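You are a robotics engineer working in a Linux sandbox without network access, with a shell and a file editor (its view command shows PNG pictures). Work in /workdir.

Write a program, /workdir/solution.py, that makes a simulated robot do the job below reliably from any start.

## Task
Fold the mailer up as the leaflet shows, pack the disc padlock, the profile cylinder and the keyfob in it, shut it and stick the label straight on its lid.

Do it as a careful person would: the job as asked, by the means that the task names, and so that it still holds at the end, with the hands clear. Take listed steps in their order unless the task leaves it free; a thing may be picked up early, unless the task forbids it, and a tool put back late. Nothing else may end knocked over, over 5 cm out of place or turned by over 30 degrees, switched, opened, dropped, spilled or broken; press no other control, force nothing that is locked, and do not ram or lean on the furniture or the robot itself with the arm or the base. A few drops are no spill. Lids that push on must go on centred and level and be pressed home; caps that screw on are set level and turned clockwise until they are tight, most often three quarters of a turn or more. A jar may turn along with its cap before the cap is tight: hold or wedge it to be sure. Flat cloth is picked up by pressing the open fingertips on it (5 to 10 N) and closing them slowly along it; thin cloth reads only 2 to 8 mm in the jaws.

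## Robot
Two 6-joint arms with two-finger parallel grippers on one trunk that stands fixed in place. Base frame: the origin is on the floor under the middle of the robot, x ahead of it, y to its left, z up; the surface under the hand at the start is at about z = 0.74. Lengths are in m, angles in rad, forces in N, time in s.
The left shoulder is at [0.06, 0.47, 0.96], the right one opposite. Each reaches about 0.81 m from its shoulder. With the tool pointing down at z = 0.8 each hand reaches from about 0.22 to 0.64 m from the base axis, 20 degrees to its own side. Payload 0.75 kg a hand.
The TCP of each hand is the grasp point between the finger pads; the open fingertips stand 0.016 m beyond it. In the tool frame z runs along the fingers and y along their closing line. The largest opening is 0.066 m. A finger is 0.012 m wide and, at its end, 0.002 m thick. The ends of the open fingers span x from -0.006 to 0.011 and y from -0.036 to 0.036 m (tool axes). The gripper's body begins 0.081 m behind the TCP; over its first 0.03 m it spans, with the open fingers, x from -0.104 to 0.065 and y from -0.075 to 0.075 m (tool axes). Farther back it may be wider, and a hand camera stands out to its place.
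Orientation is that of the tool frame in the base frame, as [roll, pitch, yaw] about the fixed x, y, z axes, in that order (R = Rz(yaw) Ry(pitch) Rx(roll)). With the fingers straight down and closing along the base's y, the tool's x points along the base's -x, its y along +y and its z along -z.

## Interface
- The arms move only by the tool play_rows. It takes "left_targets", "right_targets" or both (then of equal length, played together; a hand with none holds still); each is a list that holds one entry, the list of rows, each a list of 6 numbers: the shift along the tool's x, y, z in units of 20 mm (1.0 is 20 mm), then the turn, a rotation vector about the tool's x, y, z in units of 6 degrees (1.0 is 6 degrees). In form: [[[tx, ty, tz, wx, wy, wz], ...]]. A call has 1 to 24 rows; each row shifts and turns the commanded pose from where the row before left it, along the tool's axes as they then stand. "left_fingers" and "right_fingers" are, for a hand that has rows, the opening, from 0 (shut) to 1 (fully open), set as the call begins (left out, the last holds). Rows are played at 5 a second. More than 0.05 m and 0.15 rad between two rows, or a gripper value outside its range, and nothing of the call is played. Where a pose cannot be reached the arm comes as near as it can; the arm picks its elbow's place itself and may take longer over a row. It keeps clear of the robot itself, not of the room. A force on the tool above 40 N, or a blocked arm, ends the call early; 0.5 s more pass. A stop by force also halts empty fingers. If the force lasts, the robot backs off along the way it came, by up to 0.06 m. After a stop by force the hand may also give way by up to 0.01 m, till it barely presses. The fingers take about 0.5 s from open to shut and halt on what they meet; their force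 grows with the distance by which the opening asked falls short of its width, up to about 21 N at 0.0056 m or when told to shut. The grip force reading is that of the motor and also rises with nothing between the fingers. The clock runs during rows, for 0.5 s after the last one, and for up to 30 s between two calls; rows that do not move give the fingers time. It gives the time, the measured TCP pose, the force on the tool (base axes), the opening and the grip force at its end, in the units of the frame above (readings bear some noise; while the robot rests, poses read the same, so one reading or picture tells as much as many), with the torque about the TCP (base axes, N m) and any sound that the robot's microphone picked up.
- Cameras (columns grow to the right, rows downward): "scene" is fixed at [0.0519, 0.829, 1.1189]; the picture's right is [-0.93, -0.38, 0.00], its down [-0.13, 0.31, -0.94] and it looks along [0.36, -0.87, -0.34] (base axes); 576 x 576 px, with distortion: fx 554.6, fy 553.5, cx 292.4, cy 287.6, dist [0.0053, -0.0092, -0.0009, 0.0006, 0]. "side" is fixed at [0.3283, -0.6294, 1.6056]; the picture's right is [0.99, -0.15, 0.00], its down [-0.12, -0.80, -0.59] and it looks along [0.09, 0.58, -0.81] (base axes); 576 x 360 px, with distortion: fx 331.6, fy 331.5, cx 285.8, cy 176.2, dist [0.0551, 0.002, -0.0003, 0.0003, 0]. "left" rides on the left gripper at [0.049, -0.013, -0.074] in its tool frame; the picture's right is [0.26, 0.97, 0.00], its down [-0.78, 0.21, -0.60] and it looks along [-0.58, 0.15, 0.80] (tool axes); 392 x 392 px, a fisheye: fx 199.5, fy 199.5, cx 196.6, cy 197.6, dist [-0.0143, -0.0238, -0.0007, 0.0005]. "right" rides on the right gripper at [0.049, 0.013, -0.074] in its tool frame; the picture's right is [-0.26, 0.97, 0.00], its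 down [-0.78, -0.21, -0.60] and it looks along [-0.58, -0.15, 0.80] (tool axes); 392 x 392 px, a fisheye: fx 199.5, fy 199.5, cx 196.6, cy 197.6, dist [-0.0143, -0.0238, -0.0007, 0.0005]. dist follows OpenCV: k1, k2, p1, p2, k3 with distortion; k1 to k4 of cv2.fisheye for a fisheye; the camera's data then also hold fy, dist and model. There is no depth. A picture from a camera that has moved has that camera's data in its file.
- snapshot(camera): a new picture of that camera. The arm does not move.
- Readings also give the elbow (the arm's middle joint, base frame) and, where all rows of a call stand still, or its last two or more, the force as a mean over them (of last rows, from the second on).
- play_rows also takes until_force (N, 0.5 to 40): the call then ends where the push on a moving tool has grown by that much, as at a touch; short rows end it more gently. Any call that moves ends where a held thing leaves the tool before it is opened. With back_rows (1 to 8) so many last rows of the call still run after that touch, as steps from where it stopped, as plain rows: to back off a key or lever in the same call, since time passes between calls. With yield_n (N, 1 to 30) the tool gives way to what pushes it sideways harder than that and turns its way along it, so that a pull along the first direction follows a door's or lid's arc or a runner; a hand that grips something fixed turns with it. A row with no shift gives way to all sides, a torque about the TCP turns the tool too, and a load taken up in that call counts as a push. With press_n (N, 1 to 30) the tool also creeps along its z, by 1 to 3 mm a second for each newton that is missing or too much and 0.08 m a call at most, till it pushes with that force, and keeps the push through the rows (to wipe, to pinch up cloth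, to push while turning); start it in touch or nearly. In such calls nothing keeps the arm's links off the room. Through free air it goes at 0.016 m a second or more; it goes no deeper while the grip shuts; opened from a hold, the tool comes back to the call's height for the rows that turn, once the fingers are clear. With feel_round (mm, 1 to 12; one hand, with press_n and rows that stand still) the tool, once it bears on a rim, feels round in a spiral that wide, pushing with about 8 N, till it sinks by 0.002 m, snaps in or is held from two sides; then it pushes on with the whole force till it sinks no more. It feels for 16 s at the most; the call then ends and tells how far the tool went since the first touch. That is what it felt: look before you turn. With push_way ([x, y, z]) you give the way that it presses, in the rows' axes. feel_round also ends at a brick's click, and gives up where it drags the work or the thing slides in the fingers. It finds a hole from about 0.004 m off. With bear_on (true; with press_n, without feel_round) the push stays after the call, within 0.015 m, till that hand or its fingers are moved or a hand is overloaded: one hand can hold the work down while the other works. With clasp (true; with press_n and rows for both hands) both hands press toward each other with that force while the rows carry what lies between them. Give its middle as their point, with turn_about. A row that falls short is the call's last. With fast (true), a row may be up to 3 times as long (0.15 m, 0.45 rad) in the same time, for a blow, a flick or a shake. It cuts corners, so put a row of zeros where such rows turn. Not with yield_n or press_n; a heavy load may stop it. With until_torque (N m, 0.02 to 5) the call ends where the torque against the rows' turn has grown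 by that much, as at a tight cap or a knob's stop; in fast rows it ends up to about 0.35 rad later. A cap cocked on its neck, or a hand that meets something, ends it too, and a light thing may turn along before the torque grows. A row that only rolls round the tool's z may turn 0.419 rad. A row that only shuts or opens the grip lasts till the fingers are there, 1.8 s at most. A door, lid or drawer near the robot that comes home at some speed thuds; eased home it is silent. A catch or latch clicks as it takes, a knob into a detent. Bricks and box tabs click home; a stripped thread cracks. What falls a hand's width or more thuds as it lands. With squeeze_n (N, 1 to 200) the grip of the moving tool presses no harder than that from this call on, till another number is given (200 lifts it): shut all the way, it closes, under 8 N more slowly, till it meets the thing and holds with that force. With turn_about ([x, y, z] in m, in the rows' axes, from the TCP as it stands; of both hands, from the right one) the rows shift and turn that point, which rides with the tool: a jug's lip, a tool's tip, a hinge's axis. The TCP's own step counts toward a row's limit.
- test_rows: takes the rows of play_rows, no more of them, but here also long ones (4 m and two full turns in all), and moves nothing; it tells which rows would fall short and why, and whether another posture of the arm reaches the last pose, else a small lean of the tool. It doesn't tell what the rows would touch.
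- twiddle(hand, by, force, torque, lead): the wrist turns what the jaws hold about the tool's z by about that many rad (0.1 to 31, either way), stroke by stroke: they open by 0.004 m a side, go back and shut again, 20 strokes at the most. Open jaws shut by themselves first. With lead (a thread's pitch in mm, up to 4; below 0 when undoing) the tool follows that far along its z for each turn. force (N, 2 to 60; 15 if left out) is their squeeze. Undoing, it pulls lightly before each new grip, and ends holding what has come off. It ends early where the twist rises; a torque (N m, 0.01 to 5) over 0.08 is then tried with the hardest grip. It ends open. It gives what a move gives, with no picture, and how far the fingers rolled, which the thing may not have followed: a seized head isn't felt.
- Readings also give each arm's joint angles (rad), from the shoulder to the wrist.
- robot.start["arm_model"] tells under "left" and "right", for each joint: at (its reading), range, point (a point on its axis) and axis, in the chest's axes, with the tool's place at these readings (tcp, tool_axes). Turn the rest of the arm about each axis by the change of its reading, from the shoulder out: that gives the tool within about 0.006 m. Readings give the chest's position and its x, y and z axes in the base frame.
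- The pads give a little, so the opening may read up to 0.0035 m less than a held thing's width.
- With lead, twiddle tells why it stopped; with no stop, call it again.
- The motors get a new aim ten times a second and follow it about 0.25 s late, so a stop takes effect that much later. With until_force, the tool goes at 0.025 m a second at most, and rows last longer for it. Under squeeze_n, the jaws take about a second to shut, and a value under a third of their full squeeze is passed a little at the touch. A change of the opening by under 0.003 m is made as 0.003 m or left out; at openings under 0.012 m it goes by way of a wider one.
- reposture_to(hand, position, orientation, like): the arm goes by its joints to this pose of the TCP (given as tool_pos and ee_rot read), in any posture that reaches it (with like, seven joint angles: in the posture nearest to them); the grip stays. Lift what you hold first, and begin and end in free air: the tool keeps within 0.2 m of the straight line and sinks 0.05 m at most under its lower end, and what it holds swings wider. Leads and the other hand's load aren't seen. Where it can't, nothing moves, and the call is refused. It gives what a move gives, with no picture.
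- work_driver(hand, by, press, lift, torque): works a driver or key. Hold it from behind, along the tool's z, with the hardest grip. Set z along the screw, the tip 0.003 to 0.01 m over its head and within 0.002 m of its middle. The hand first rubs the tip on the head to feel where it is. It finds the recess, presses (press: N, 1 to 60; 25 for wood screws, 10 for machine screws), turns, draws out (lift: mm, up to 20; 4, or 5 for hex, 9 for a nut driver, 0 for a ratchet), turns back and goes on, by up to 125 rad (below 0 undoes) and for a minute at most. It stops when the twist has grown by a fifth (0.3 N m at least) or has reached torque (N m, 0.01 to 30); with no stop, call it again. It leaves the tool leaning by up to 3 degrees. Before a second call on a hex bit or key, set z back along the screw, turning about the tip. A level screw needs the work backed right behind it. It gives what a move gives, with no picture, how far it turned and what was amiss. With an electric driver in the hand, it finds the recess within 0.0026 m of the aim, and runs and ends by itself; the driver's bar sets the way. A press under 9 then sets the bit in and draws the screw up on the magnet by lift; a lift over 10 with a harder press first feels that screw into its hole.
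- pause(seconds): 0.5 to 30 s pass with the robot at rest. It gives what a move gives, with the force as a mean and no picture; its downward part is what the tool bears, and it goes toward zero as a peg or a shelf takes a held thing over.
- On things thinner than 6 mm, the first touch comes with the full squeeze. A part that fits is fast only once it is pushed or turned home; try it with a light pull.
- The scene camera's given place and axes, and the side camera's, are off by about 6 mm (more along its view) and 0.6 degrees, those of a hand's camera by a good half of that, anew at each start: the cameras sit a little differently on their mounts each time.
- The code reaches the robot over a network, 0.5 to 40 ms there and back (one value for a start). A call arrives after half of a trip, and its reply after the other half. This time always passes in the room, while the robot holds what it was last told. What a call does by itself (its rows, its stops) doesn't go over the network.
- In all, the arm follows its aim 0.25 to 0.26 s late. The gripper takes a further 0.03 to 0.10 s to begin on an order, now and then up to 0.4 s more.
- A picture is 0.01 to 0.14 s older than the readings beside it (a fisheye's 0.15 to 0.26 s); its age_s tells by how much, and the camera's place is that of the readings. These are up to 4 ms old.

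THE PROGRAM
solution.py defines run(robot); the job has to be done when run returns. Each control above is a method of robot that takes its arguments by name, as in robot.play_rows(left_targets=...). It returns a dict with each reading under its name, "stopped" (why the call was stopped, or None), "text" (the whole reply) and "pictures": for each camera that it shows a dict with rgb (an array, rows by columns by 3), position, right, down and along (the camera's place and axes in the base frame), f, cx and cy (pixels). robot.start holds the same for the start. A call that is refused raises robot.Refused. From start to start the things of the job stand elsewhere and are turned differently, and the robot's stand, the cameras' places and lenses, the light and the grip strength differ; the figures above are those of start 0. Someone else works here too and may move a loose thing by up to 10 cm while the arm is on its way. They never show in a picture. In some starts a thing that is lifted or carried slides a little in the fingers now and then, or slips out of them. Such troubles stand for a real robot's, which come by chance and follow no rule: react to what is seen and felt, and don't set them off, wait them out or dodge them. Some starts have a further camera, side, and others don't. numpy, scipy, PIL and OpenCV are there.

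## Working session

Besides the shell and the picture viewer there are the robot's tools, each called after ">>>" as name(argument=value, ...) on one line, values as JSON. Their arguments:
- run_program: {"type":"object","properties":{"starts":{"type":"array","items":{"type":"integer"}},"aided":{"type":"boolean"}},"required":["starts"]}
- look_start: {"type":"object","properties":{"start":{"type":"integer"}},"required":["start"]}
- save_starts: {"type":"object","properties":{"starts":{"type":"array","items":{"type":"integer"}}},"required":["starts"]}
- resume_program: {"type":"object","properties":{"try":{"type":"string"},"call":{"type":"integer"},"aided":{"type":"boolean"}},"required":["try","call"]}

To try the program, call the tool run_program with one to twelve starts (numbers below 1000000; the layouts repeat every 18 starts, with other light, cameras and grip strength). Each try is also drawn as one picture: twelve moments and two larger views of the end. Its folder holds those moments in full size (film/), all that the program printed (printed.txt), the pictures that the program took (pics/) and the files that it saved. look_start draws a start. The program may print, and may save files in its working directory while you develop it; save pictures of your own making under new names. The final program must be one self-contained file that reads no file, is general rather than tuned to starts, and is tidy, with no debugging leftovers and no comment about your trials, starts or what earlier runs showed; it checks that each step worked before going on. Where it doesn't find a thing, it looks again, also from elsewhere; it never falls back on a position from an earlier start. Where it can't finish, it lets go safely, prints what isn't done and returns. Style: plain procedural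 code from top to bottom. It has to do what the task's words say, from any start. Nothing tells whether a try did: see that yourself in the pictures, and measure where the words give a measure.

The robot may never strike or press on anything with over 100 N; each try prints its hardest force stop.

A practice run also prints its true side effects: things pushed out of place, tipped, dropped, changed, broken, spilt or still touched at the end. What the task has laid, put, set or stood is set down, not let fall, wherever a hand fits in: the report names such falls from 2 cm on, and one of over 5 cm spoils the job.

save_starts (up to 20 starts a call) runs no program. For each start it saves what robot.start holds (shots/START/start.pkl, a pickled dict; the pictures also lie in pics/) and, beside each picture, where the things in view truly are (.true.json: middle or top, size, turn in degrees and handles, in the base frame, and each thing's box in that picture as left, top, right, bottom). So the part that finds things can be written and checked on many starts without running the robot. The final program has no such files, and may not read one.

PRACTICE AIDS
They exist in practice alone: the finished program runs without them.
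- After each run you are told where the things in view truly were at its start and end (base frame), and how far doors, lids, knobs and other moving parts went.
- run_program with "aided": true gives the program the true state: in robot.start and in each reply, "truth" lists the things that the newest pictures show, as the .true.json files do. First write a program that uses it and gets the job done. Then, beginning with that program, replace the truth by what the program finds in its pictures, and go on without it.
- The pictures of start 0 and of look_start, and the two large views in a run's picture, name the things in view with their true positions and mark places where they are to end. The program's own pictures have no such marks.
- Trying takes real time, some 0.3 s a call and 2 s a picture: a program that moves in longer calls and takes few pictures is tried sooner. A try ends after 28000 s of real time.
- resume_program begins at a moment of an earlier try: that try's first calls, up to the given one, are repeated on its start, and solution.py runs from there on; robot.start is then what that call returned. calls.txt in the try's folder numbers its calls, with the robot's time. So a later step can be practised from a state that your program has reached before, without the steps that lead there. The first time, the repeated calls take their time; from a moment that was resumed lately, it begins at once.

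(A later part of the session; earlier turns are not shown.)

```bash
cd /workdir/src; cat e_act.py f_fold.py
```

```text
# ---------------------------------------------------------------- working the card

def leading(R, direction, opening=0.0):
    """The corner of the fingertips that is foremost in that direction."""
    x, y, _ = np.tanh(6 * R.T @ direction)
    return TIP + [x * 0.0055, y * (opening / 2 + 0.001), 0]


def crease(name, changed={}):
    """A point on the panel's crease and the crease's direction."""
    frame = panel_frames(changed)[name]
    return apply(frame, PANELS[name][1]), frame[:3, :3] @ PANELS[name][2]


def on_panel(name, changed, x, y, lift=0.0):
    """Where the blank's point (x, y), lifted off the card's middle plane, is with the panel folded so far (mm)."""
    return apply(panel_frames(changed)[name], np.array([x, y, lift]) * MM)


def hold(hand, x, y, out, back=0, opening=0.05, heading=90):
    """Press the mailer to the table with the fingertips."""
    R = facing(hand, heading, back, out)
    T = placed(R, spot(hand, x, y, 3), leading(R, -UP) * [1, 0, 1])
    travel(hand, nudge(drawn_back(T, 0.07), UP * 0.04))
    go({hand: nudge(T, UP * 0.008)}, {hand: opening})
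    go({hand: [T, (T, -UP * 15)]}, step=0.004)


def let_go(hand):
    T = aim(hand)
    go({hand: [T, nudge(T, UP * 0.004), nudge(drawn_back(T, 0.07), UP * 0.04)]})


def push_braced(hand, stages, **options):
    """Go through the stages (pose, force) while the holding hand pushes the other way, so that the mailer stays."""
    other = OTHER[hand]
    return go({hand: stages, other: [(aim(other), -UP * 15 - force * [0.7, 0.7, 0]) for _, force in stages]}, **options)


def flick(hand, name, x, y, R, shares, degrees, force=7):
    """Raise a panel that lies flat by the friction of a fingertip against its edge; the creases share the turn."""
    point, axis = crease(name)
    edge = on_panel(name, dict.fromkeys(shares, 0), x, y, -1.5)
    outward = unit(edge - point - axis * ((edge - point) @ axis))
    tip = finger_towards(R, outward, OPENING)
    outside = placed(R, edge + outward * 0.006, tip)
    travel(hand, nudge(outside, UP * 0.09))
    go({hand: nudge(outside, UP * 0.006)}, {hand: OPENING})
    go({hand: [outside, (outside, -UP * 6)]}, step=0.004, rest=1)
    sunk = UP * gap(outside, where(hand))[2]
    T = placed(R, edge + sunk, tip)
    push_braced(hand, [(T, -UP * 6 - outward * 9), (T, -UP * 4 - outward * force)], rest=1)
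    stages = []
    for a in np.r_[1, 3, 5, np.linspace(8, degrees, int(degrees / 6))]:
        radial = turn(axis * np.radians(a)) @ outward
        T = placed(R, on_panel(name, {n: share * a for n, share in shares.items()}, x, y, -1.5) + sunk, tip)
        stages.append((T, -radial * force + np.cross(axis, radial) * 1.5))
    push_braced(hand, stages + [(nudge(T, radial * 0.012 + UP * rise), NO_FORCE) for rise in (0, 0.02)])
    for n, share in shares.items():
        expect(n, share * degrees * 0.52 - 3, 8)


def between(stages, step=8):
    """The stages' rows with others in between, so that no number changes by more than the step."""
    stages = np.array(stages, float)
    return np.concatenate([stages[:1]] + [np.linspace(a, b, int(abs(b - a).max() / step) + 2)[1:] for a, b in zip(stages, stages[1:])])


def finger_towards(R, direction, opening):
    """The tip of the finger that stands on that side."""
    return TIP + [0, np.sign(R[:, 1] @ direction) * opening / 2, 0]


def against(name, changed, x, y, depth, R, tip, slant):
    """The pose in which a finger bears on the panel's outer face: with its tip so far (mm) from the edge's point (x, y),
    or, where the finger's face leans over the panel, with that face on the edge."""
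    frame = panel_frames(changed)[name]
    point, axis = crease(name, changed)
    edge = apply(frame, np.array([x, y, -1.5]) * MM)
    radial, face = (unit(v - axis * (v @ axis)) for v in (edge - point, R @ rot('x', slant * np.sign(tip[1])) @ -UP))
    return placed(R, edge - depth * MM * (face if face @ frame[:3, 2] > 0 else radial), tip)


def insist(hand, T, limit=0.012):
    """Make up for what the card's spring holds the hand back by."""
    lead = np.zeros(3)
    for _ in range(2):
        lead += gap(where(hand), T)[:3]
        go({hand: nudge(T, unit(lead) * min(limit, np.linalg.norm(lead)))}, rest=1)


def close_in(hand, T, opening):
    """Narrow the jaws in small steps while the hand goes to the pose."""
    start, wide = aim(hand), width(hand)
    for t in np.linspace(0, 1, int(np.ceil((wide - opening) / 0.009)) + 1)[1:]:
        go({hand: blend(start, T, t)}, {hand: wide + t * (opening - wide)})


def astride(name, x, y, towards, changed, flip):
    """The pose with the panel between the fingertips at the blank's point (x, y), the wrist in that direction on the blank."""
    frame = panel_frames(changed)[name]
    z, closing = -frame[:3, :3] @ np.r_[np.cos(np.radians(towards)), np.sin(np.radians(towards)), 0], flip * frame[:3, 2]
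    return placed(np.c_[np.cross(closing, z), closing, z], apply(frame, np.array([x, y, 0]) * MM))


def drawn_back(T, distance):
    return T @ pose([0, 0, -distance])


def pinch(hand, T):
    """Shut the jaws at this pose; True where they hold card."""
    go({hand: T}, {hand: 0}, rest=4)
    return 0.0008 < width(hand) < 0.013


def scoop(hand, name, x, edge, T):
    """Slip the lower finger along the table under the edge of a flap that stands a little off it."""
    R = T[:3, :3]
    outside, under = (placed(R, spot(hand, x, y, 5), finger_towards(R, -UP, OPENING)) for y in (edge + 10, edge - 12))
    travel(hand, nudge(outside, UP * 0.07))
    go({hand: nudge(outside, UP * 0.01)}, {hand: OPENING})
    go({hand: [outside, under]}, step=0.008)


def steer(name, x, y, flip, creases, stages):
    """Poses that carry a pinched panel through stages of the wrist's direction on the blank and these creases' angles."""
    return [astride(name, x, y, towards, dict(zip(creases, degrees)), flip) for towards, *degrees in between(stages, 6)]


def wait(seconds):
    S['now'] = S['robot'].pause(seconds=seconds)


def drag(place, at, out):
    """Slide the mailer over the table under both hands."""
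    start, grips = S['x'][PLACE].copy(), {}
    for hand in HANDS:
        grips[hand] = placed(box()[:3, :3].T @ facing(hand, 90, 0, out), spot(hand, *at, 3))
        travel(hand, nudge(grips[hand], UP * 0.09))
    go({hand: nudge(T, UP * 0.004) for hand, T in grips.items()}, dict.fromkeys(HANDS, 0))
    go({hand: [T, (T, -UP * 10)] for hand, T in grips.items()}, step=0.004)
    before = [apply(inv(box()) @ where(hand), TIP) for hand in HANDS]
    paths = {hand: [] for hand in HANDS}
    for t in np.linspace(0, 1, 9)[1:]:
        last, S['x'][PLACE] = box(), start + t * (place - start)
        for hand, T in grips.items():
            step = apply(box() @ inv(last) @ T, TIP) - apply(T, TIP)
            grips[hand] = nudge(T, step)
            paths[hand].append((grips[hand], -UP * 10 + unit(step) * min(4, np.linalg.norm(step) / 0.001)))
    slack = {hand: unit(gap(path[0][0], path[-1][0])[:3]) * 0.006 for hand, path in paths.items()}
    go({hand: [(nudge(T, slack[hand]), force) for T, force in path] for hand, path in paths.items()}, step=0.012, rest=1)
    after = [apply(where(hand), TIP) - slack[hand] for hand in HANDS]
    yaw = np.angle(complex(*(after[0] - after[1])[:2]) / complex(*(before[0] - before[1])[:2]))
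    S['x'][PLACE] = np.r_[(np.mean(after, 0) - turn(yaw * UP) @ np.mean(before, 0))[:2], yaw]
    go({hand: [where(hand), nudge(where(hand), UP * 0.005), nudge(where(hand), UP * 0.09)] for hand in HANDS})
    may_have_slid(0.015)


def slide_to(place, at, out, seen_from):
    for _ in range(4):
        drag(place, at, out)
        look('left', seen_from, 190, 150, far=True)
        look('right', seen_from, 190, 110)
        if (abs(S['x'][PLACE] - place) < [0.01, 0.012, 0.06]).all():
            return True
    return False


# ---------------------------------------------------------------- folding the tray

def take_card(hand, T, bend=1, opening=0.04):
    """Come along the fingers astride the card and pinch it; backs off where they shut on nothing."""
    travel(hand, drawn_back(T, 0.07), bend)
    go({hand: drawn_back(T, 0.04)}, {hand: opening})
    go({hand: T})
    if pinch(hand, T):
        return True
    release(hand, opening)
    return False


def release(hand, opening=0.03):
    T = aim(hand)
    go({hand: T})
    go({hand: T}, {hand: opening}, rest=1)
    go({hand: drawn_back(T, 0.07)})


def take_flap(name, x, edge, T, held_at):
    """Flick a flap on the left off the table and pinch it, while the right hand holds the blank down."""
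    hold('right', *held_at)
    flick('left', name, x, edge, facing('left', 0, 0, 16), {name: 1}, 80)
    scoop('left', name, x, edge, T)
    if pinch('left', T):
        return True
    release('left', OPENING)
    let_go('right')
    return False


def raise_back_wall(hand):
    """Lead the lid by its wing far over the base, so that the back wall springs back to upright."""
    grip = ('left wing', 195, 125, 1, ('back', 'lid', 'left wing'))
    if angle('back') < 15:
        path = steer(*grip, [(88, 0, 0, 50), (88, 40, 0, 35), (88, 88, 0, 15), (88, 44, 0, 25)])
        if not take_flap('left wing', 200, 150.6, path[0], (155, 65, 35)):
            return
        let_go('right')
        hold('right', -20, 60, 30)
        go({hand: path})
        let_go('right')
        start = (88, 44, 0, 25)
    else:
        start = (88, *map(angle, grip[4]))
        if not take_card(hand, steer(*grip, [start])[0], -1):
            return
    hold('right', -15, 168, 40)
    go({hand: steer(*grip, [start, (88, 90, 0, 10), (88, 130, 0, -12), (88, 153, 0, -28)])})
    wait(25)
    tell('top') #dbg
    go({hand: steer(*grip, [(88, 153, 0, -28), (88, 130, 3, -12), (88, 98, 18, 0), (88, 88, 8, 5)])})
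    release(hand, 0.04)
    let_go('right')
    for name, degrees in (('back', 82), ('lid', 7), ('left wing', 4), ('left back ear', -8), ('right back ear', -8)):
        expect(name, degrees, 4)


def raise_front_wall(hand):
    """Lead the front wall by its ear far over the base."""
    grip = ('left front ear', -106, 130, -1, ('front', 'left front ear'))
    if angle('front') < 25:
        path = steer(*grip, [(90, 0, 50), (110, 40, 30), (130, 80, 0)])
        if not take_flap('left front ear', -95, 158.4, path[0], (-22, 22, 24, 0, 0, 170)):
            return
        go({hand: path[:-1]})
        let_go('right')
    elif not take_card(hand, steer(*grip, [(130, *map(angle, grip[4]))])[0], -1):
        return
    hold('right', -15, 178, 40)
    path = steer(*grip, [(130, 92, -10), (120, 110, -30), (110, 130, -40), (100, 150, -40)])
    go({hand: steer(*grip, [(130, 80, 0), (130, 92, -10)])[:-1] + path})
    insist(hand, path[-1])
    wait(25)
    tell('top') #dbg
    go({hand: path[::-1]})
    release(hand, 0.04)
    let_go('right')
    for name, degrees in (('front', 84), ('left front ear', -6), ('right front ear', -6)):
        expect(name, degrees, 4)


def grip_front(hand, degrees):
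    """Pinch the front wall from above and press the mailer to the table by it."""
    R = facing(hand, 90, 0, 35)
    found, held = (placed(R, on_panel('front', {'front': a}, -108, SIDE[hand] * 50)) for a in (angle('front'), degrees))
    if not take_card(hand, found):
        return False
    go({hand: [held, (held, -UP * 14)]})
    return True


def grip_side(hand):
    """Pinch the back ear, or the wall that is rolled over it, pull the back wall upright and press the mailer down."""
    name = hand + ' back ear'
    degrees = angle('back') if angle(hand + ' outer wall') > 80 else 85
    frames = [panel_frames({'back': a, name: 90})[name] for a in np.linspace(angle('back'), degrees, 4)]
    upright = placed(facing(hand, 180, 26, -3), apply(frames[-1], np.array([106, SIDE[hand] * 138, 0]) * MM))
    path = [frame @ inv(frames[-1]) @ upright for frame in frames]
    if not take_card(hand, path[0]):
        return False
    go({hand: path[1:]})
    go({hand: (path[-1], -UP * 12)})
    expect('back', degrees, 2)
    return True


def fold_back_ear(hand):
    name, path = hand + ' back ear', []
    for degrees, z, heading, back, out in between([(-33, 32, 90, 7, 56), (35, 30, 75, 20, 55), (80, 26, 60, 34, 46),
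                                                   (120, 22, 45, 42, 33), (163, 18, 45, 42, 32)], 12):
        R = facing(hand, heading, back, out)
        push = panel_frames({name: degrees})[name][:3, 2]
        path.append(placed(R, on_panel(name, {name: degrees}, 61.5 + z, SIDE[hand] * 146, -1.5), leading(R, push)))
    hold(OTHER[hand], -15, 170, 42)
    travel(hand, nudge(drawn_back(path[0], 0.07), UP * 0.04), -1)
    go({hand: [drawn_back(path[0], 0.03), path[0]]}, {hand: 0})
    go({hand: path})
    insist(hand, path[-1])
    wait(2)
    go({hand: [path[-2], path[-3], drawn_back(path[-3], 0.11)]})
    let_go(OTHER[hand])
    expect(name, 90, 6)


def fold_front_ear(hand):
    name, R = hand + ' front ear', facing(hand, 0, 5, 12)
    path = [placed(R, on_panel(name, {'front': 85, name: degrees}, -118, SIDE[hand] * 138, -12) - UP * 0.008)
            for degrees, in between([(-25,), (172,)], 12)]
    if not grip_front(OTHER[hand], 85):
        return
    travel(hand, nudge(path[0], UP * 0.07))
    go({hand: nudge(path[0], UP * 0.03)}, {hand: 0})
    go({hand: path})
    wait(2)
    go({hand: path[::-1][:8] + [nudge(path[-9], UP * 0.06)]})
    release(OTHER[hand])
    expect(name, 90, 6)


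def side_panels(hand):
    return [hand + name for name in (' outer wall', ' wall top', ' inner wall')]


def start_side(hand):
    """Tip the tray to get under the flat side wall, and bend that up so that it stays off the table."""
    s, holder, chain = SIDE[hand], OTHER[hand], side_panels(hand)
    if not grip_front(holder, 88):
        return
    held = aim(holder)
    go({holder: nudge(held, UP * 0.02 + box()[:3, 0] * 0.004)}, step=0.008)
    path = steer(chain[2], -38, s * 222, -s, chain, [(s * 95, 0, 25, 25), (s * 100, 45, 15, 15), (s * 105, 85, 8, 8)])
    scoop(hand, chain[2], -38, 243, path[0])
    go({holder: [held, (held, -UP * 14)]}, step=0.005)
    go({hand: path[0]})
    if pinch(hand, path[0]):
        go({hand: path + path[::-1][:7]})
        for name, degrees in zip(chain, (40, 4, 8)):
            expect(name, degrees, 6)
    release(hand, 0.04)
    release(holder)


def roll_side(hand):
    """Push the side wall up and over the ears with one finger, till the jaws stand astride it, and lock it."""
    s, holder, (outer, top, inner) = SIDE[hand], OTHER[hand], side_panels(hand)
    if not grip_side(holder):
        return
    path, opening = [], 0.048
    for a, b, heading, out in between([(27, 10, 135, 22), (52, 20, 145, 20), (70, 60, 165, 14), (84, 85, 180, 6), (91, 95, 180, 0)]):
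        R = facing(hand, heading, 0, out)
        tip = finger_towards(R, -s * box()[:3, 1], opening + 0.002)
        path.append(against(inner, {outer: a, top: b / 2, inner: b / 2}, -28, s * 243, 30, R, tip, 23))
    ready = nudge(path[0], s * box()[:3, 1] * 0.006)
    travel(hand, nudge(ready, UP * 0.08 + s * box()[:3, 1] * 0.02))
    go({hand: ready}, {hand: opening})
    go({hand: path})
    tell('level') #dbg
    if angle(holder + ' outer wall') < 80:
        go({holder: (panel_frames({'back': 89})['back'] @ inv(panel_frames()['back']) @ aim(holder), -UP * 12)})
        expect('back', 89, 2)
    outside = finger_towards(R, s * box()[:3, 1], opening)
    go({hand: [placed(R, spot(hand, -28, 106, z), outside) for z in (42, 28)]}, step=0.012)
    spread = 0 if lock_side(hand) else 4
    for name, degrees in zip(side_panels(hand) + [hand + ' front ear', hand + ' back ear'], (90, 80, 100, 90, 90)):
        expect(name, degrees, spread)
    release(hand, 0.028)
    release(holder)


def lock_side(hand):
    """Squeeze the rolled wall so that its tabs cross the floor, then drag them down; True once both have clicked home."""
    clicks = 0
    for height in (15, 11, 19):
        T = placed(facing(hand, 180, 0, 0), spot(hand, -28, 100, height))
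        close_in(hand, T, 0.028)
        go({hand: [T, nudge(T, UP * 0.003), nudge(T, UP * 0.007)]}, {hand: 0}, rest=5)
        show(hand) #dbg
        if width(hand) < 0.013:
            T = where(hand)
            go({hand: T}, {hand: 0}, rest=2, squeeze_n=6)
            for depth in range(4, 21, 4):
                go({hand: (nudge(T, -UP * depth * MM), -UP * 8)}, rest=1)
                clicks += S['now']['text'].count('click')
                if clicks >= 2:
                    break
        go({hand: where(hand)}, {hand: max(0.022, width(hand) + 0.006)}, squeeze_n=200)
        if clicks >= 2:
            return True
    return False


def fold(step, hand, name, least, seen_from=-25):
    """Do a folding step and look at it from both sides, again and again till the panel stands at that angle at least."""
    choices = [{name: degrees} for degrees in (0, 20, 40, 60)]
    if step is roll_side:
        choices = [dict(zip(side_panels(hand), degrees)) for degrees in ((40, 4, 8), (50, 25, 25), (55, 50, 50), (70, 60, 70))]
    for _ in range(4):
        step(hand)
        look(hand, seen_from, choices=choices)
        look(OTHER[hand], seen_from)
        check(name) #dbg
        if angle(name) >= least:
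            return True
    return False
```

```bash
cd /workdir/src; cat g_items.py h_shut.py
```

```text
# ---------------------------------------------------------------- the things to pack
# name: (width across the grip, height, radius of the window it is matched in)

ITEMS = {'disc padlock': (0.057, 0.018, 0.036), 'profile cylinder': (0.033, 0.017, 0.043), 'keyfob': (0.036, 0.016, 0.038)}


def drawing(name, u, v):
    """The thing's colours seen from above, at points given in mm along and across it."""
    table, steel, brass, dark, blue = (90, 93, 105), (175, 175, 175), (195, 150, 65), (60, 60, 70), (60, 105, 200)
    patches = {
        'disc padlock': [(np.hypot(u, v) < 28.6, steel), ((u > 10) & (u < 29) & (abs(v) < 8), table), (np.hypot(u + 3, v) < 8, brass)],
        'profile cylinder': [((abs(u) < 35) & (abs(v) < 16), brass), ((abs(u) < 5) & (abs(v - 8) < 8), dark)],
        'keyfob': [(np.hypot(np.maximum(abs(u) - 19, 0), np.maximum(abs(v) - 7, 0)) < 11, blue),
                   (np.hypot(abs(u - 8) - 8, v) < 6, steel)]}
    image = np.full(u.shape + (3,), table, np.float32)
    for where_so, colour in patches[name]:
        image[where_so] = colour
    return image


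def features(image):
    """Warmth of colour, and strength of edges whichever side is the brighter."""
    logs = cv2.GaussianBlur(np.log(image + 25), (0, 0), 0.8)
    slopes = np.sqrt(sum(np.gradient(logs, axis=axis) ** 2 for axis in (0, 1)).sum(2))
    return logs[..., 0] - logs[..., 2], cv2.GaussianBlur(np.tanh(slopes / 0.15), (0, 0), 0.7)


def match_item(name, picture, centre, half, step, yaws):
    """Where around that centre the thing fits best: score (1 at most), x, y and yaw."""
    _, height, radius = ITEMS[name]
    points, local = square(half + radius, step) + centre, square(radius, step)
    image, seen = from_above(picture, points, TABLE + height - 0.001)
    if not seen.any():
        return (0, *centre, 0)
    image[~seen] = np.median(image[seen], 0)
    window = np.float32(np.linalg.norm(local, axis=2) < radius)
    window /= window.sum()
    found, best = features(image), (0, *centre, 0)
    spreads = [np.sqrt(abs(cv2.filter2D(f * f, -1, window) - cv2.filter2D(f, -1, window) ** 2) + 0.05 ** 2) for f in found]
    for yaw in yaws:
        u, v = np.moveaxis(local @ turn(yaw * UP)[:2, :2] / MM, -1, 0)
        scores = 0
        for f, spread, wanted in zip(found, spreads, features(drawing(name, u, v))):
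            wanted = wanted - (wanted * window).sum()
            scores = scores + cv2.filter2D(f, -1, wanted * window / np.sqrt((wanted ** 2 * window).sum())) / spread / 2
        scores = scores * seen * (abs(points - centre).max(2) <= half)
        best = max(best, (scores.max(), *points[np.unravel_index(scores.argmax(), scores.shape)], yaw))
    return best


def find_item(name, picture, centre, half):
    _, x, y, yaw = match_item(name, picture, centre, half, 0.002, np.radians(np.arange(0, 360, 12)))
    return match_item(name, picture, np.array([x, y]), 0.005, 0.001, yaw + np.radians(np.arange(-10, 11, 2)))


def survey(names, heading=0):
    """Look over the left of the table for these things; notes x, y and yaw of each, or None."""
    best = dict.fromkeys(names, (0.6,))
    for x, y in ((0.34, 0.34), (0.53, 0.26), (0.53, 0.46)):
        T = pose([x, y, 1.03], rot('y', -10 * (x > 0.5)) @ rot('z', heading) @ DOWN)
        travel('left', T)
        picture = still_picture('left', T)
        for name in names:
            best[name] = max(best[name], find_item(name, picture, np.array([0.48, 0.3]), 0.34))
    for name in names:
        S['items'][name] = best[name][1:] or None
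    trace('survey', best) #dbg


def grasp_for(name):
    """The most upright grip across the thing that the left arm reaches, leant away from the fisheye and clear of the leaflet."""
    (x, y, yaw), choices = S['items'][name], []
    for heading in (0, 180) + (-35, 35, 145, 215) * (name == 'disc padlock'):
        for lean, tilt in ((8, 0), (16, 0), (8, 7), (8, -7), (16, 7), (16, -7), (8, 14), (8, -14), (16, 14), (16, -14), (24, 0)):
            R = rot('z', np.degrees(yaw) + heading) @ rot('x', tilt) @ rot('y', lean) @ DOWN
            T = placed(R, np.array([x, y, TABLE + 0.004 + ITEMS[name][0] / 2 * np.sin(np.radians(abs(tilt)))]))
            palm = apply(T, np.concatenate(PALM[:4]))
            cost = lean + 2 * abs(tilt) + 0.1 * (heading % 180 > 0) + 400 * max(0, palm[:, 0].max() - 0.66) * (y < 0.3)
            choices.append((cost + 1000 * (palm[:, 0].min() < 0.19 and palm[:, 2].min() < 0.845), len(choices), T, lean))
    for _, _, T, lean in sorted(choices):
        q = posture('left', T)
        reached = [true_joints('left', P, q) for P in (T, drawn_back(T, 0.08))]
        if all(miss < 0.001 and q[2] > 0.45 and abs(q[4]) > 0.25 and abs(q[5]) < 2.9 for q, miss in reached):
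            break
    return T, lean


def holds(name):
    return abs(width('left') - ITEMS[name][0]) < 0.008


def pick(name):
    """Look at the thing from close by, follow it if it has been moved, and lift it; gives the hand's lean, or None."""
    for _ in range(3):
        T, lean = grasp_for(name)
        travel('left', drawn_back(T, 0.08))
        picture, noted = still_picture('left', drawn_back(T, 0.065)), S['items'][name]
        score, *S['items'][name] = find_item(name, picture, np.array(noted[:2]), 0.12)
        trace('pick', name, score, noted, lean) #dbg
        if score < 0.58:
            return None
        seen, new_lean = grasp_for(name)
        if np.linalg.norm(gap(T, seen)[:3]) < 0.02 and np.linalg.norm(gap(T, seen)[3:]) < 0.5:
            break
    else:
        return None
    go({'left': [drawn_back(seen, 0.05), drawn_back(seen, 0.025)]}, {'left': ITEMS[name][0] + 0.018})
    if go({'left': seen}, step=0.008):
        go({'left': seen}, {'left': 0}, rest=4)
    if holds(name) and go({'left': drawn_back(seen, 0.035)}, step=0.015) and holds(name):
        return new_lean
    go({'left': aim('left')}, {'left': OPENING}, rest=2)
    go({'left': drawn_back(seen, 0.08)})


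def carry(name, stops):
    """Take the thing along straight lines, the hand turning as its joints allow; False where it has slipped out."""
    start, q, path = aim('left'), S['q']['left'], []
    for T in stops:
        end = posture('left', T)
        for t in np.linspace(0, 1, int(abs(end - q).max() / 0.3) + 2)[1:]:
            path.append(pose(blend(start, T, t)[:3, 3], true_pose('left', q + t * (end - q))[:3, :3]))
        start, q = T, end
    return go({'left': path}) and holds(name)


def set_down(name, T):
    """Lower the thing till it bears, open a little and draw back; False where it was lost before."""
    go({'left': [drawn_back(T, 0.012)]}, step=0.015)
    go({'left': (T, -UP * 4)}, step=0.004, rest=1)
    held = holds(name)
    go({'left': aim('left')}, {'left': ITEMS[name][0] + 0.005}, rest=2)
    go({'left': [T, drawn_back(T, 0.025)]}, step=0.008)
    return held


def out_of_the_way(x, y):
    return y > max(0.31, 0.46 - 0.7 * max(0, x - 0.42))


def in_mailer(x, y):
    return (abs(apply(inv(box()), [x, y, TABLE])[:2]) < [0.05, 0.085]).all()


def park(name, lean):
    """Set the held thing down at the table's left, clear of the others."""
    others = np.array([place[:2] for other, place in S['items'].items() if place and other != name]).reshape(-1, 2)
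    spots = [(x, y) for x in np.arange(0.32, 0.55, 0.02) for y in np.arange(0.4, 0.55, 0.02) if out_of_the_way(x, y - 0.045)]
    x, y = min(spots, key=lambda p: np.linalg.norm(p - aim('left')[:2, 3])
               + 20 * np.maximum(0, 0.11 - np.linalg.norm(others - p, axis=1)).sum())
    T = placed(rot('y', lean) @ DOWN, np.array([x, y, TABLE + 0.004]))
    done = carry(name, [drawn_back(T, 0.035)]) and set_down(name, T)
    go({'left': drawn_back(aim('left'), 0.06)})
    S['items'][name] = (x, y, 0.0)
    return done


def pack(name, lean):
    """Set the held thing into the mailer; beside a wall the hand tilts inward, so that its fingers keep off the wall's top."""
    y, tilt = {'profile cylinder': (-57, -14), 'keyfob': (56, 14), 'disc padlock': (0, 0)}[name]
    R = box()[:3, :3] @ rot('x', tilt) @ rot('y', -lean) @ rot('z', 180) @ DOWN
    T = placed(R, spot('left', 4, y, 7 + ITEMS[name][0] / MM / 2 * np.sin(np.radians(abs(tilt)))))
    x, y, _ = apply(inv(box()), aim('left')[:3, 3]) / MM
    stops = [pose(spot('left', x, 330, 55), aim('left')[:3, :3])] * bool(x > 0 and y < 330)
    stops += [placed(rot('z', swing) @ R, spot('left', -10, y, z))
              for swing, y, z in ((50, 330, 40), (30, 240, 40), (15, 170, 92), (0, 100, 92))]
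    if not carry(name, stops + [drawn_back(T, 0.088)]):
        return False
    set_down(name, T)
    go({'left': drawn_back(T, 0.1)})
    score, *S['items'][name] = find_item(name, still_picture('left', drawn_back(T, 0.11)), T[:2, 3], 0.04)
    trace('packed', name, score) #dbg
    return score > 0.5


def move_item(name, deliver, is_there):
    """Pick the thing up and deliver it; where it is missed or lost, look for it again."""
    stand_by('right')
    for heading in (0, 40, -40, 0, 40):
        if S['items'][name]:
            if is_there(*S['items'][name][:2]):
                return True
            lean = pick(name)
            if lean is not None and deliver(name, lean) and is_there(*S['items'][name][:2]):
                return True
        survey([name], heading)
    return False


def clear_room():
    """Move the things to pack out of the space that folding needs."""
    survey(list(ITEMS))
    order = sorted(ITEMS, key=lambda name: -(S['items'][name] or (0, 0))[1])
    return all(move_item(name, park, out_of_the_way) for name in order)


# ---------------------------------------------------------------- shutting

def tuck_grip(hand, *stages):
    s = SIDE[hand]
    return steer('tuck', 295, s * 60, -s, ('lid', 'tuck'), [(s * 60, lid, tuck) for lid, tuck in stages])


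def hold_tuck(hand, tuck):
    """Pinch the corner of the tuck flap, hold the lid upright by it and bend the flap so far."""
    path = tuck_grip(hand, (angle('lid'), angle('tuck')), (0, min(tuck, angle('tuck'))), (0, tuck))
    if not take_card(hand, path[0], -1, 0.055):
        return False
    go({hand: path + [(path[-1], -UP * 5)]})
    expect('lid', 3, 3)
    expect('tuck', tuck * 0.93, 3)
    return True


def fold_wing(hand):
    name, path = hand + ' wing', []
    for degrees, back in between([(min(-20, angle(name) - 20), 0), (70, 10), (168, 42)], 12):
        R = facing(hand, 90, back, 62)
        push = panel_frames({'lid': 0, name: degrees})[name][:3, 2]
        path.append(placed(R, on_panel(name, {'lid': 0, name: degrees}, 196, SIDE[hand] * 137, -1.5), leading(R, push)))
    if not hold_tuck(OTHER[hand], 0):
        return
    travel(hand, drawn_back(path[0], 0.06), -1)
    go({hand: [drawn_back(path[0], 0.03), path[0]]}, {hand: 0})
    go({hand: path})
    insist(hand, path[-1], 0.008)
    wait(8)
    go({hand: path[::-1][:9] + [drawn_back(path[-9], 0.07)]})
    release(OTHER[hand], 0.04)
    expect(name, 96, 5)


def corner_grip(lid, tuck, opening):
    """The left hand's pose with one fingertip on the lid and one on the tuck flap, their crease between them."""
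    frames, R = panel_frames({'lid': lid, 'tuck': tuck}), facing('left', 90, 0, 8)
    back, front = np.tan(np.radians([lid + angle('back') - 90, 270 - lid - tuck - angle('back')]))
    corner = apply(frames['tuck'], np.array([248.3, 0, 0]) * MM) + unit(-frames['lid'][:3, 2] - frames['tuck'][:3, 2]) * 0.0026
    depth = opening / (back + front)
    return placed(R, corner - UP * depth + box()[:3, 0] * (depth * back - opening / 2))


def tuck_in(inward):
    """The right hand bends the tuck flap over; the left takes it over by the corner and steers it in behind the front wall."""
    if not hold_tuck('right', 98):
        return
    look('left', 0, 190, 215)
    check('tuck') #dbg
    start, ahead = corner_grip(angle('lid'), 98, 0.046), box()[:3, 0]
    travel('left', nudge(start, UP * 0.05 + ahead * 0.004))
    go({'left': [nudge(start, UP * 0.02 + ahead * 0.004), nudge(start, ahead * 0.004)]}, {'left': 0.062})
    go({'left': start}, {'left': 0.046}, rest=1)
    release('right', 0.009)
    go({'right': nudge(aim('right'), UP * 0.08)})
    go({'left': [(nudge(corner_grip(lid, 112, 0.046), ahead * inward * share), -UP * 4)
                 for lid, share in between([(12, 0), (25, 0.3), (38, 1), (54, 1)], 4)]}, step=0.008)
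    tell('entering') #dbg
    go({'left': [(nudge(corner_grip(lid, tuck, 0.046), ahead * inward), -UP * 4)
                 for lid, tuck in between([(54, 112), (64, 112), (72, 108)], 3)]}, step=0.005)
    tell('entered') #dbg
    go({'left': aim('left')}, {'left': 0.06}, rest=1)
    go({'left': nudge(aim('left'), UP * 0.07)})
    expect('lid', 73, 3)
    expect('tuck', 102, 3)


def press_lid(x, y, force, opening):
    T = placed(facing('left', 0, 0, 0), spot('left', x, y, 68))
    go({'left': nudge(T, UP * 0.012)}, {'left': opening})
    go({'left': [T, (T, -UP * force)]}, step=0.004, rest=1)
    go({'left': [T, nudge(T, UP * 0.012)]})


def shut_lid():
    sprung = [{'lid': lid, 'tuck': tuck} for lid in (0, 15, 30, 40, 50, 60) for tuck in (20, 45, 65)]
    for inward in (0.005, 0.008, 0.003, 0.011):
        tuck_in(inward)
        look('left', -40, 170, 190, sprung)
        check('lid') #dbg
        if angle('lid') > 64 and angle('tuck') > 85:
            T = placed(facing('left', 0, 0, 0), spot('left', -35, 0, 115))
            travel('left', T)
            press_lid(-35, 0, 14, OPENING)
            go({'left': T})
            expect('lid', 91, 2)
            expect('tuck', 89, 0)
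            look('left', 0, 170, 130, sprung)
            check('lid') #dbg
            if angle('lid') > 87:
                return True
        else:
            look('right', -40, 170, 190)
    return False
```

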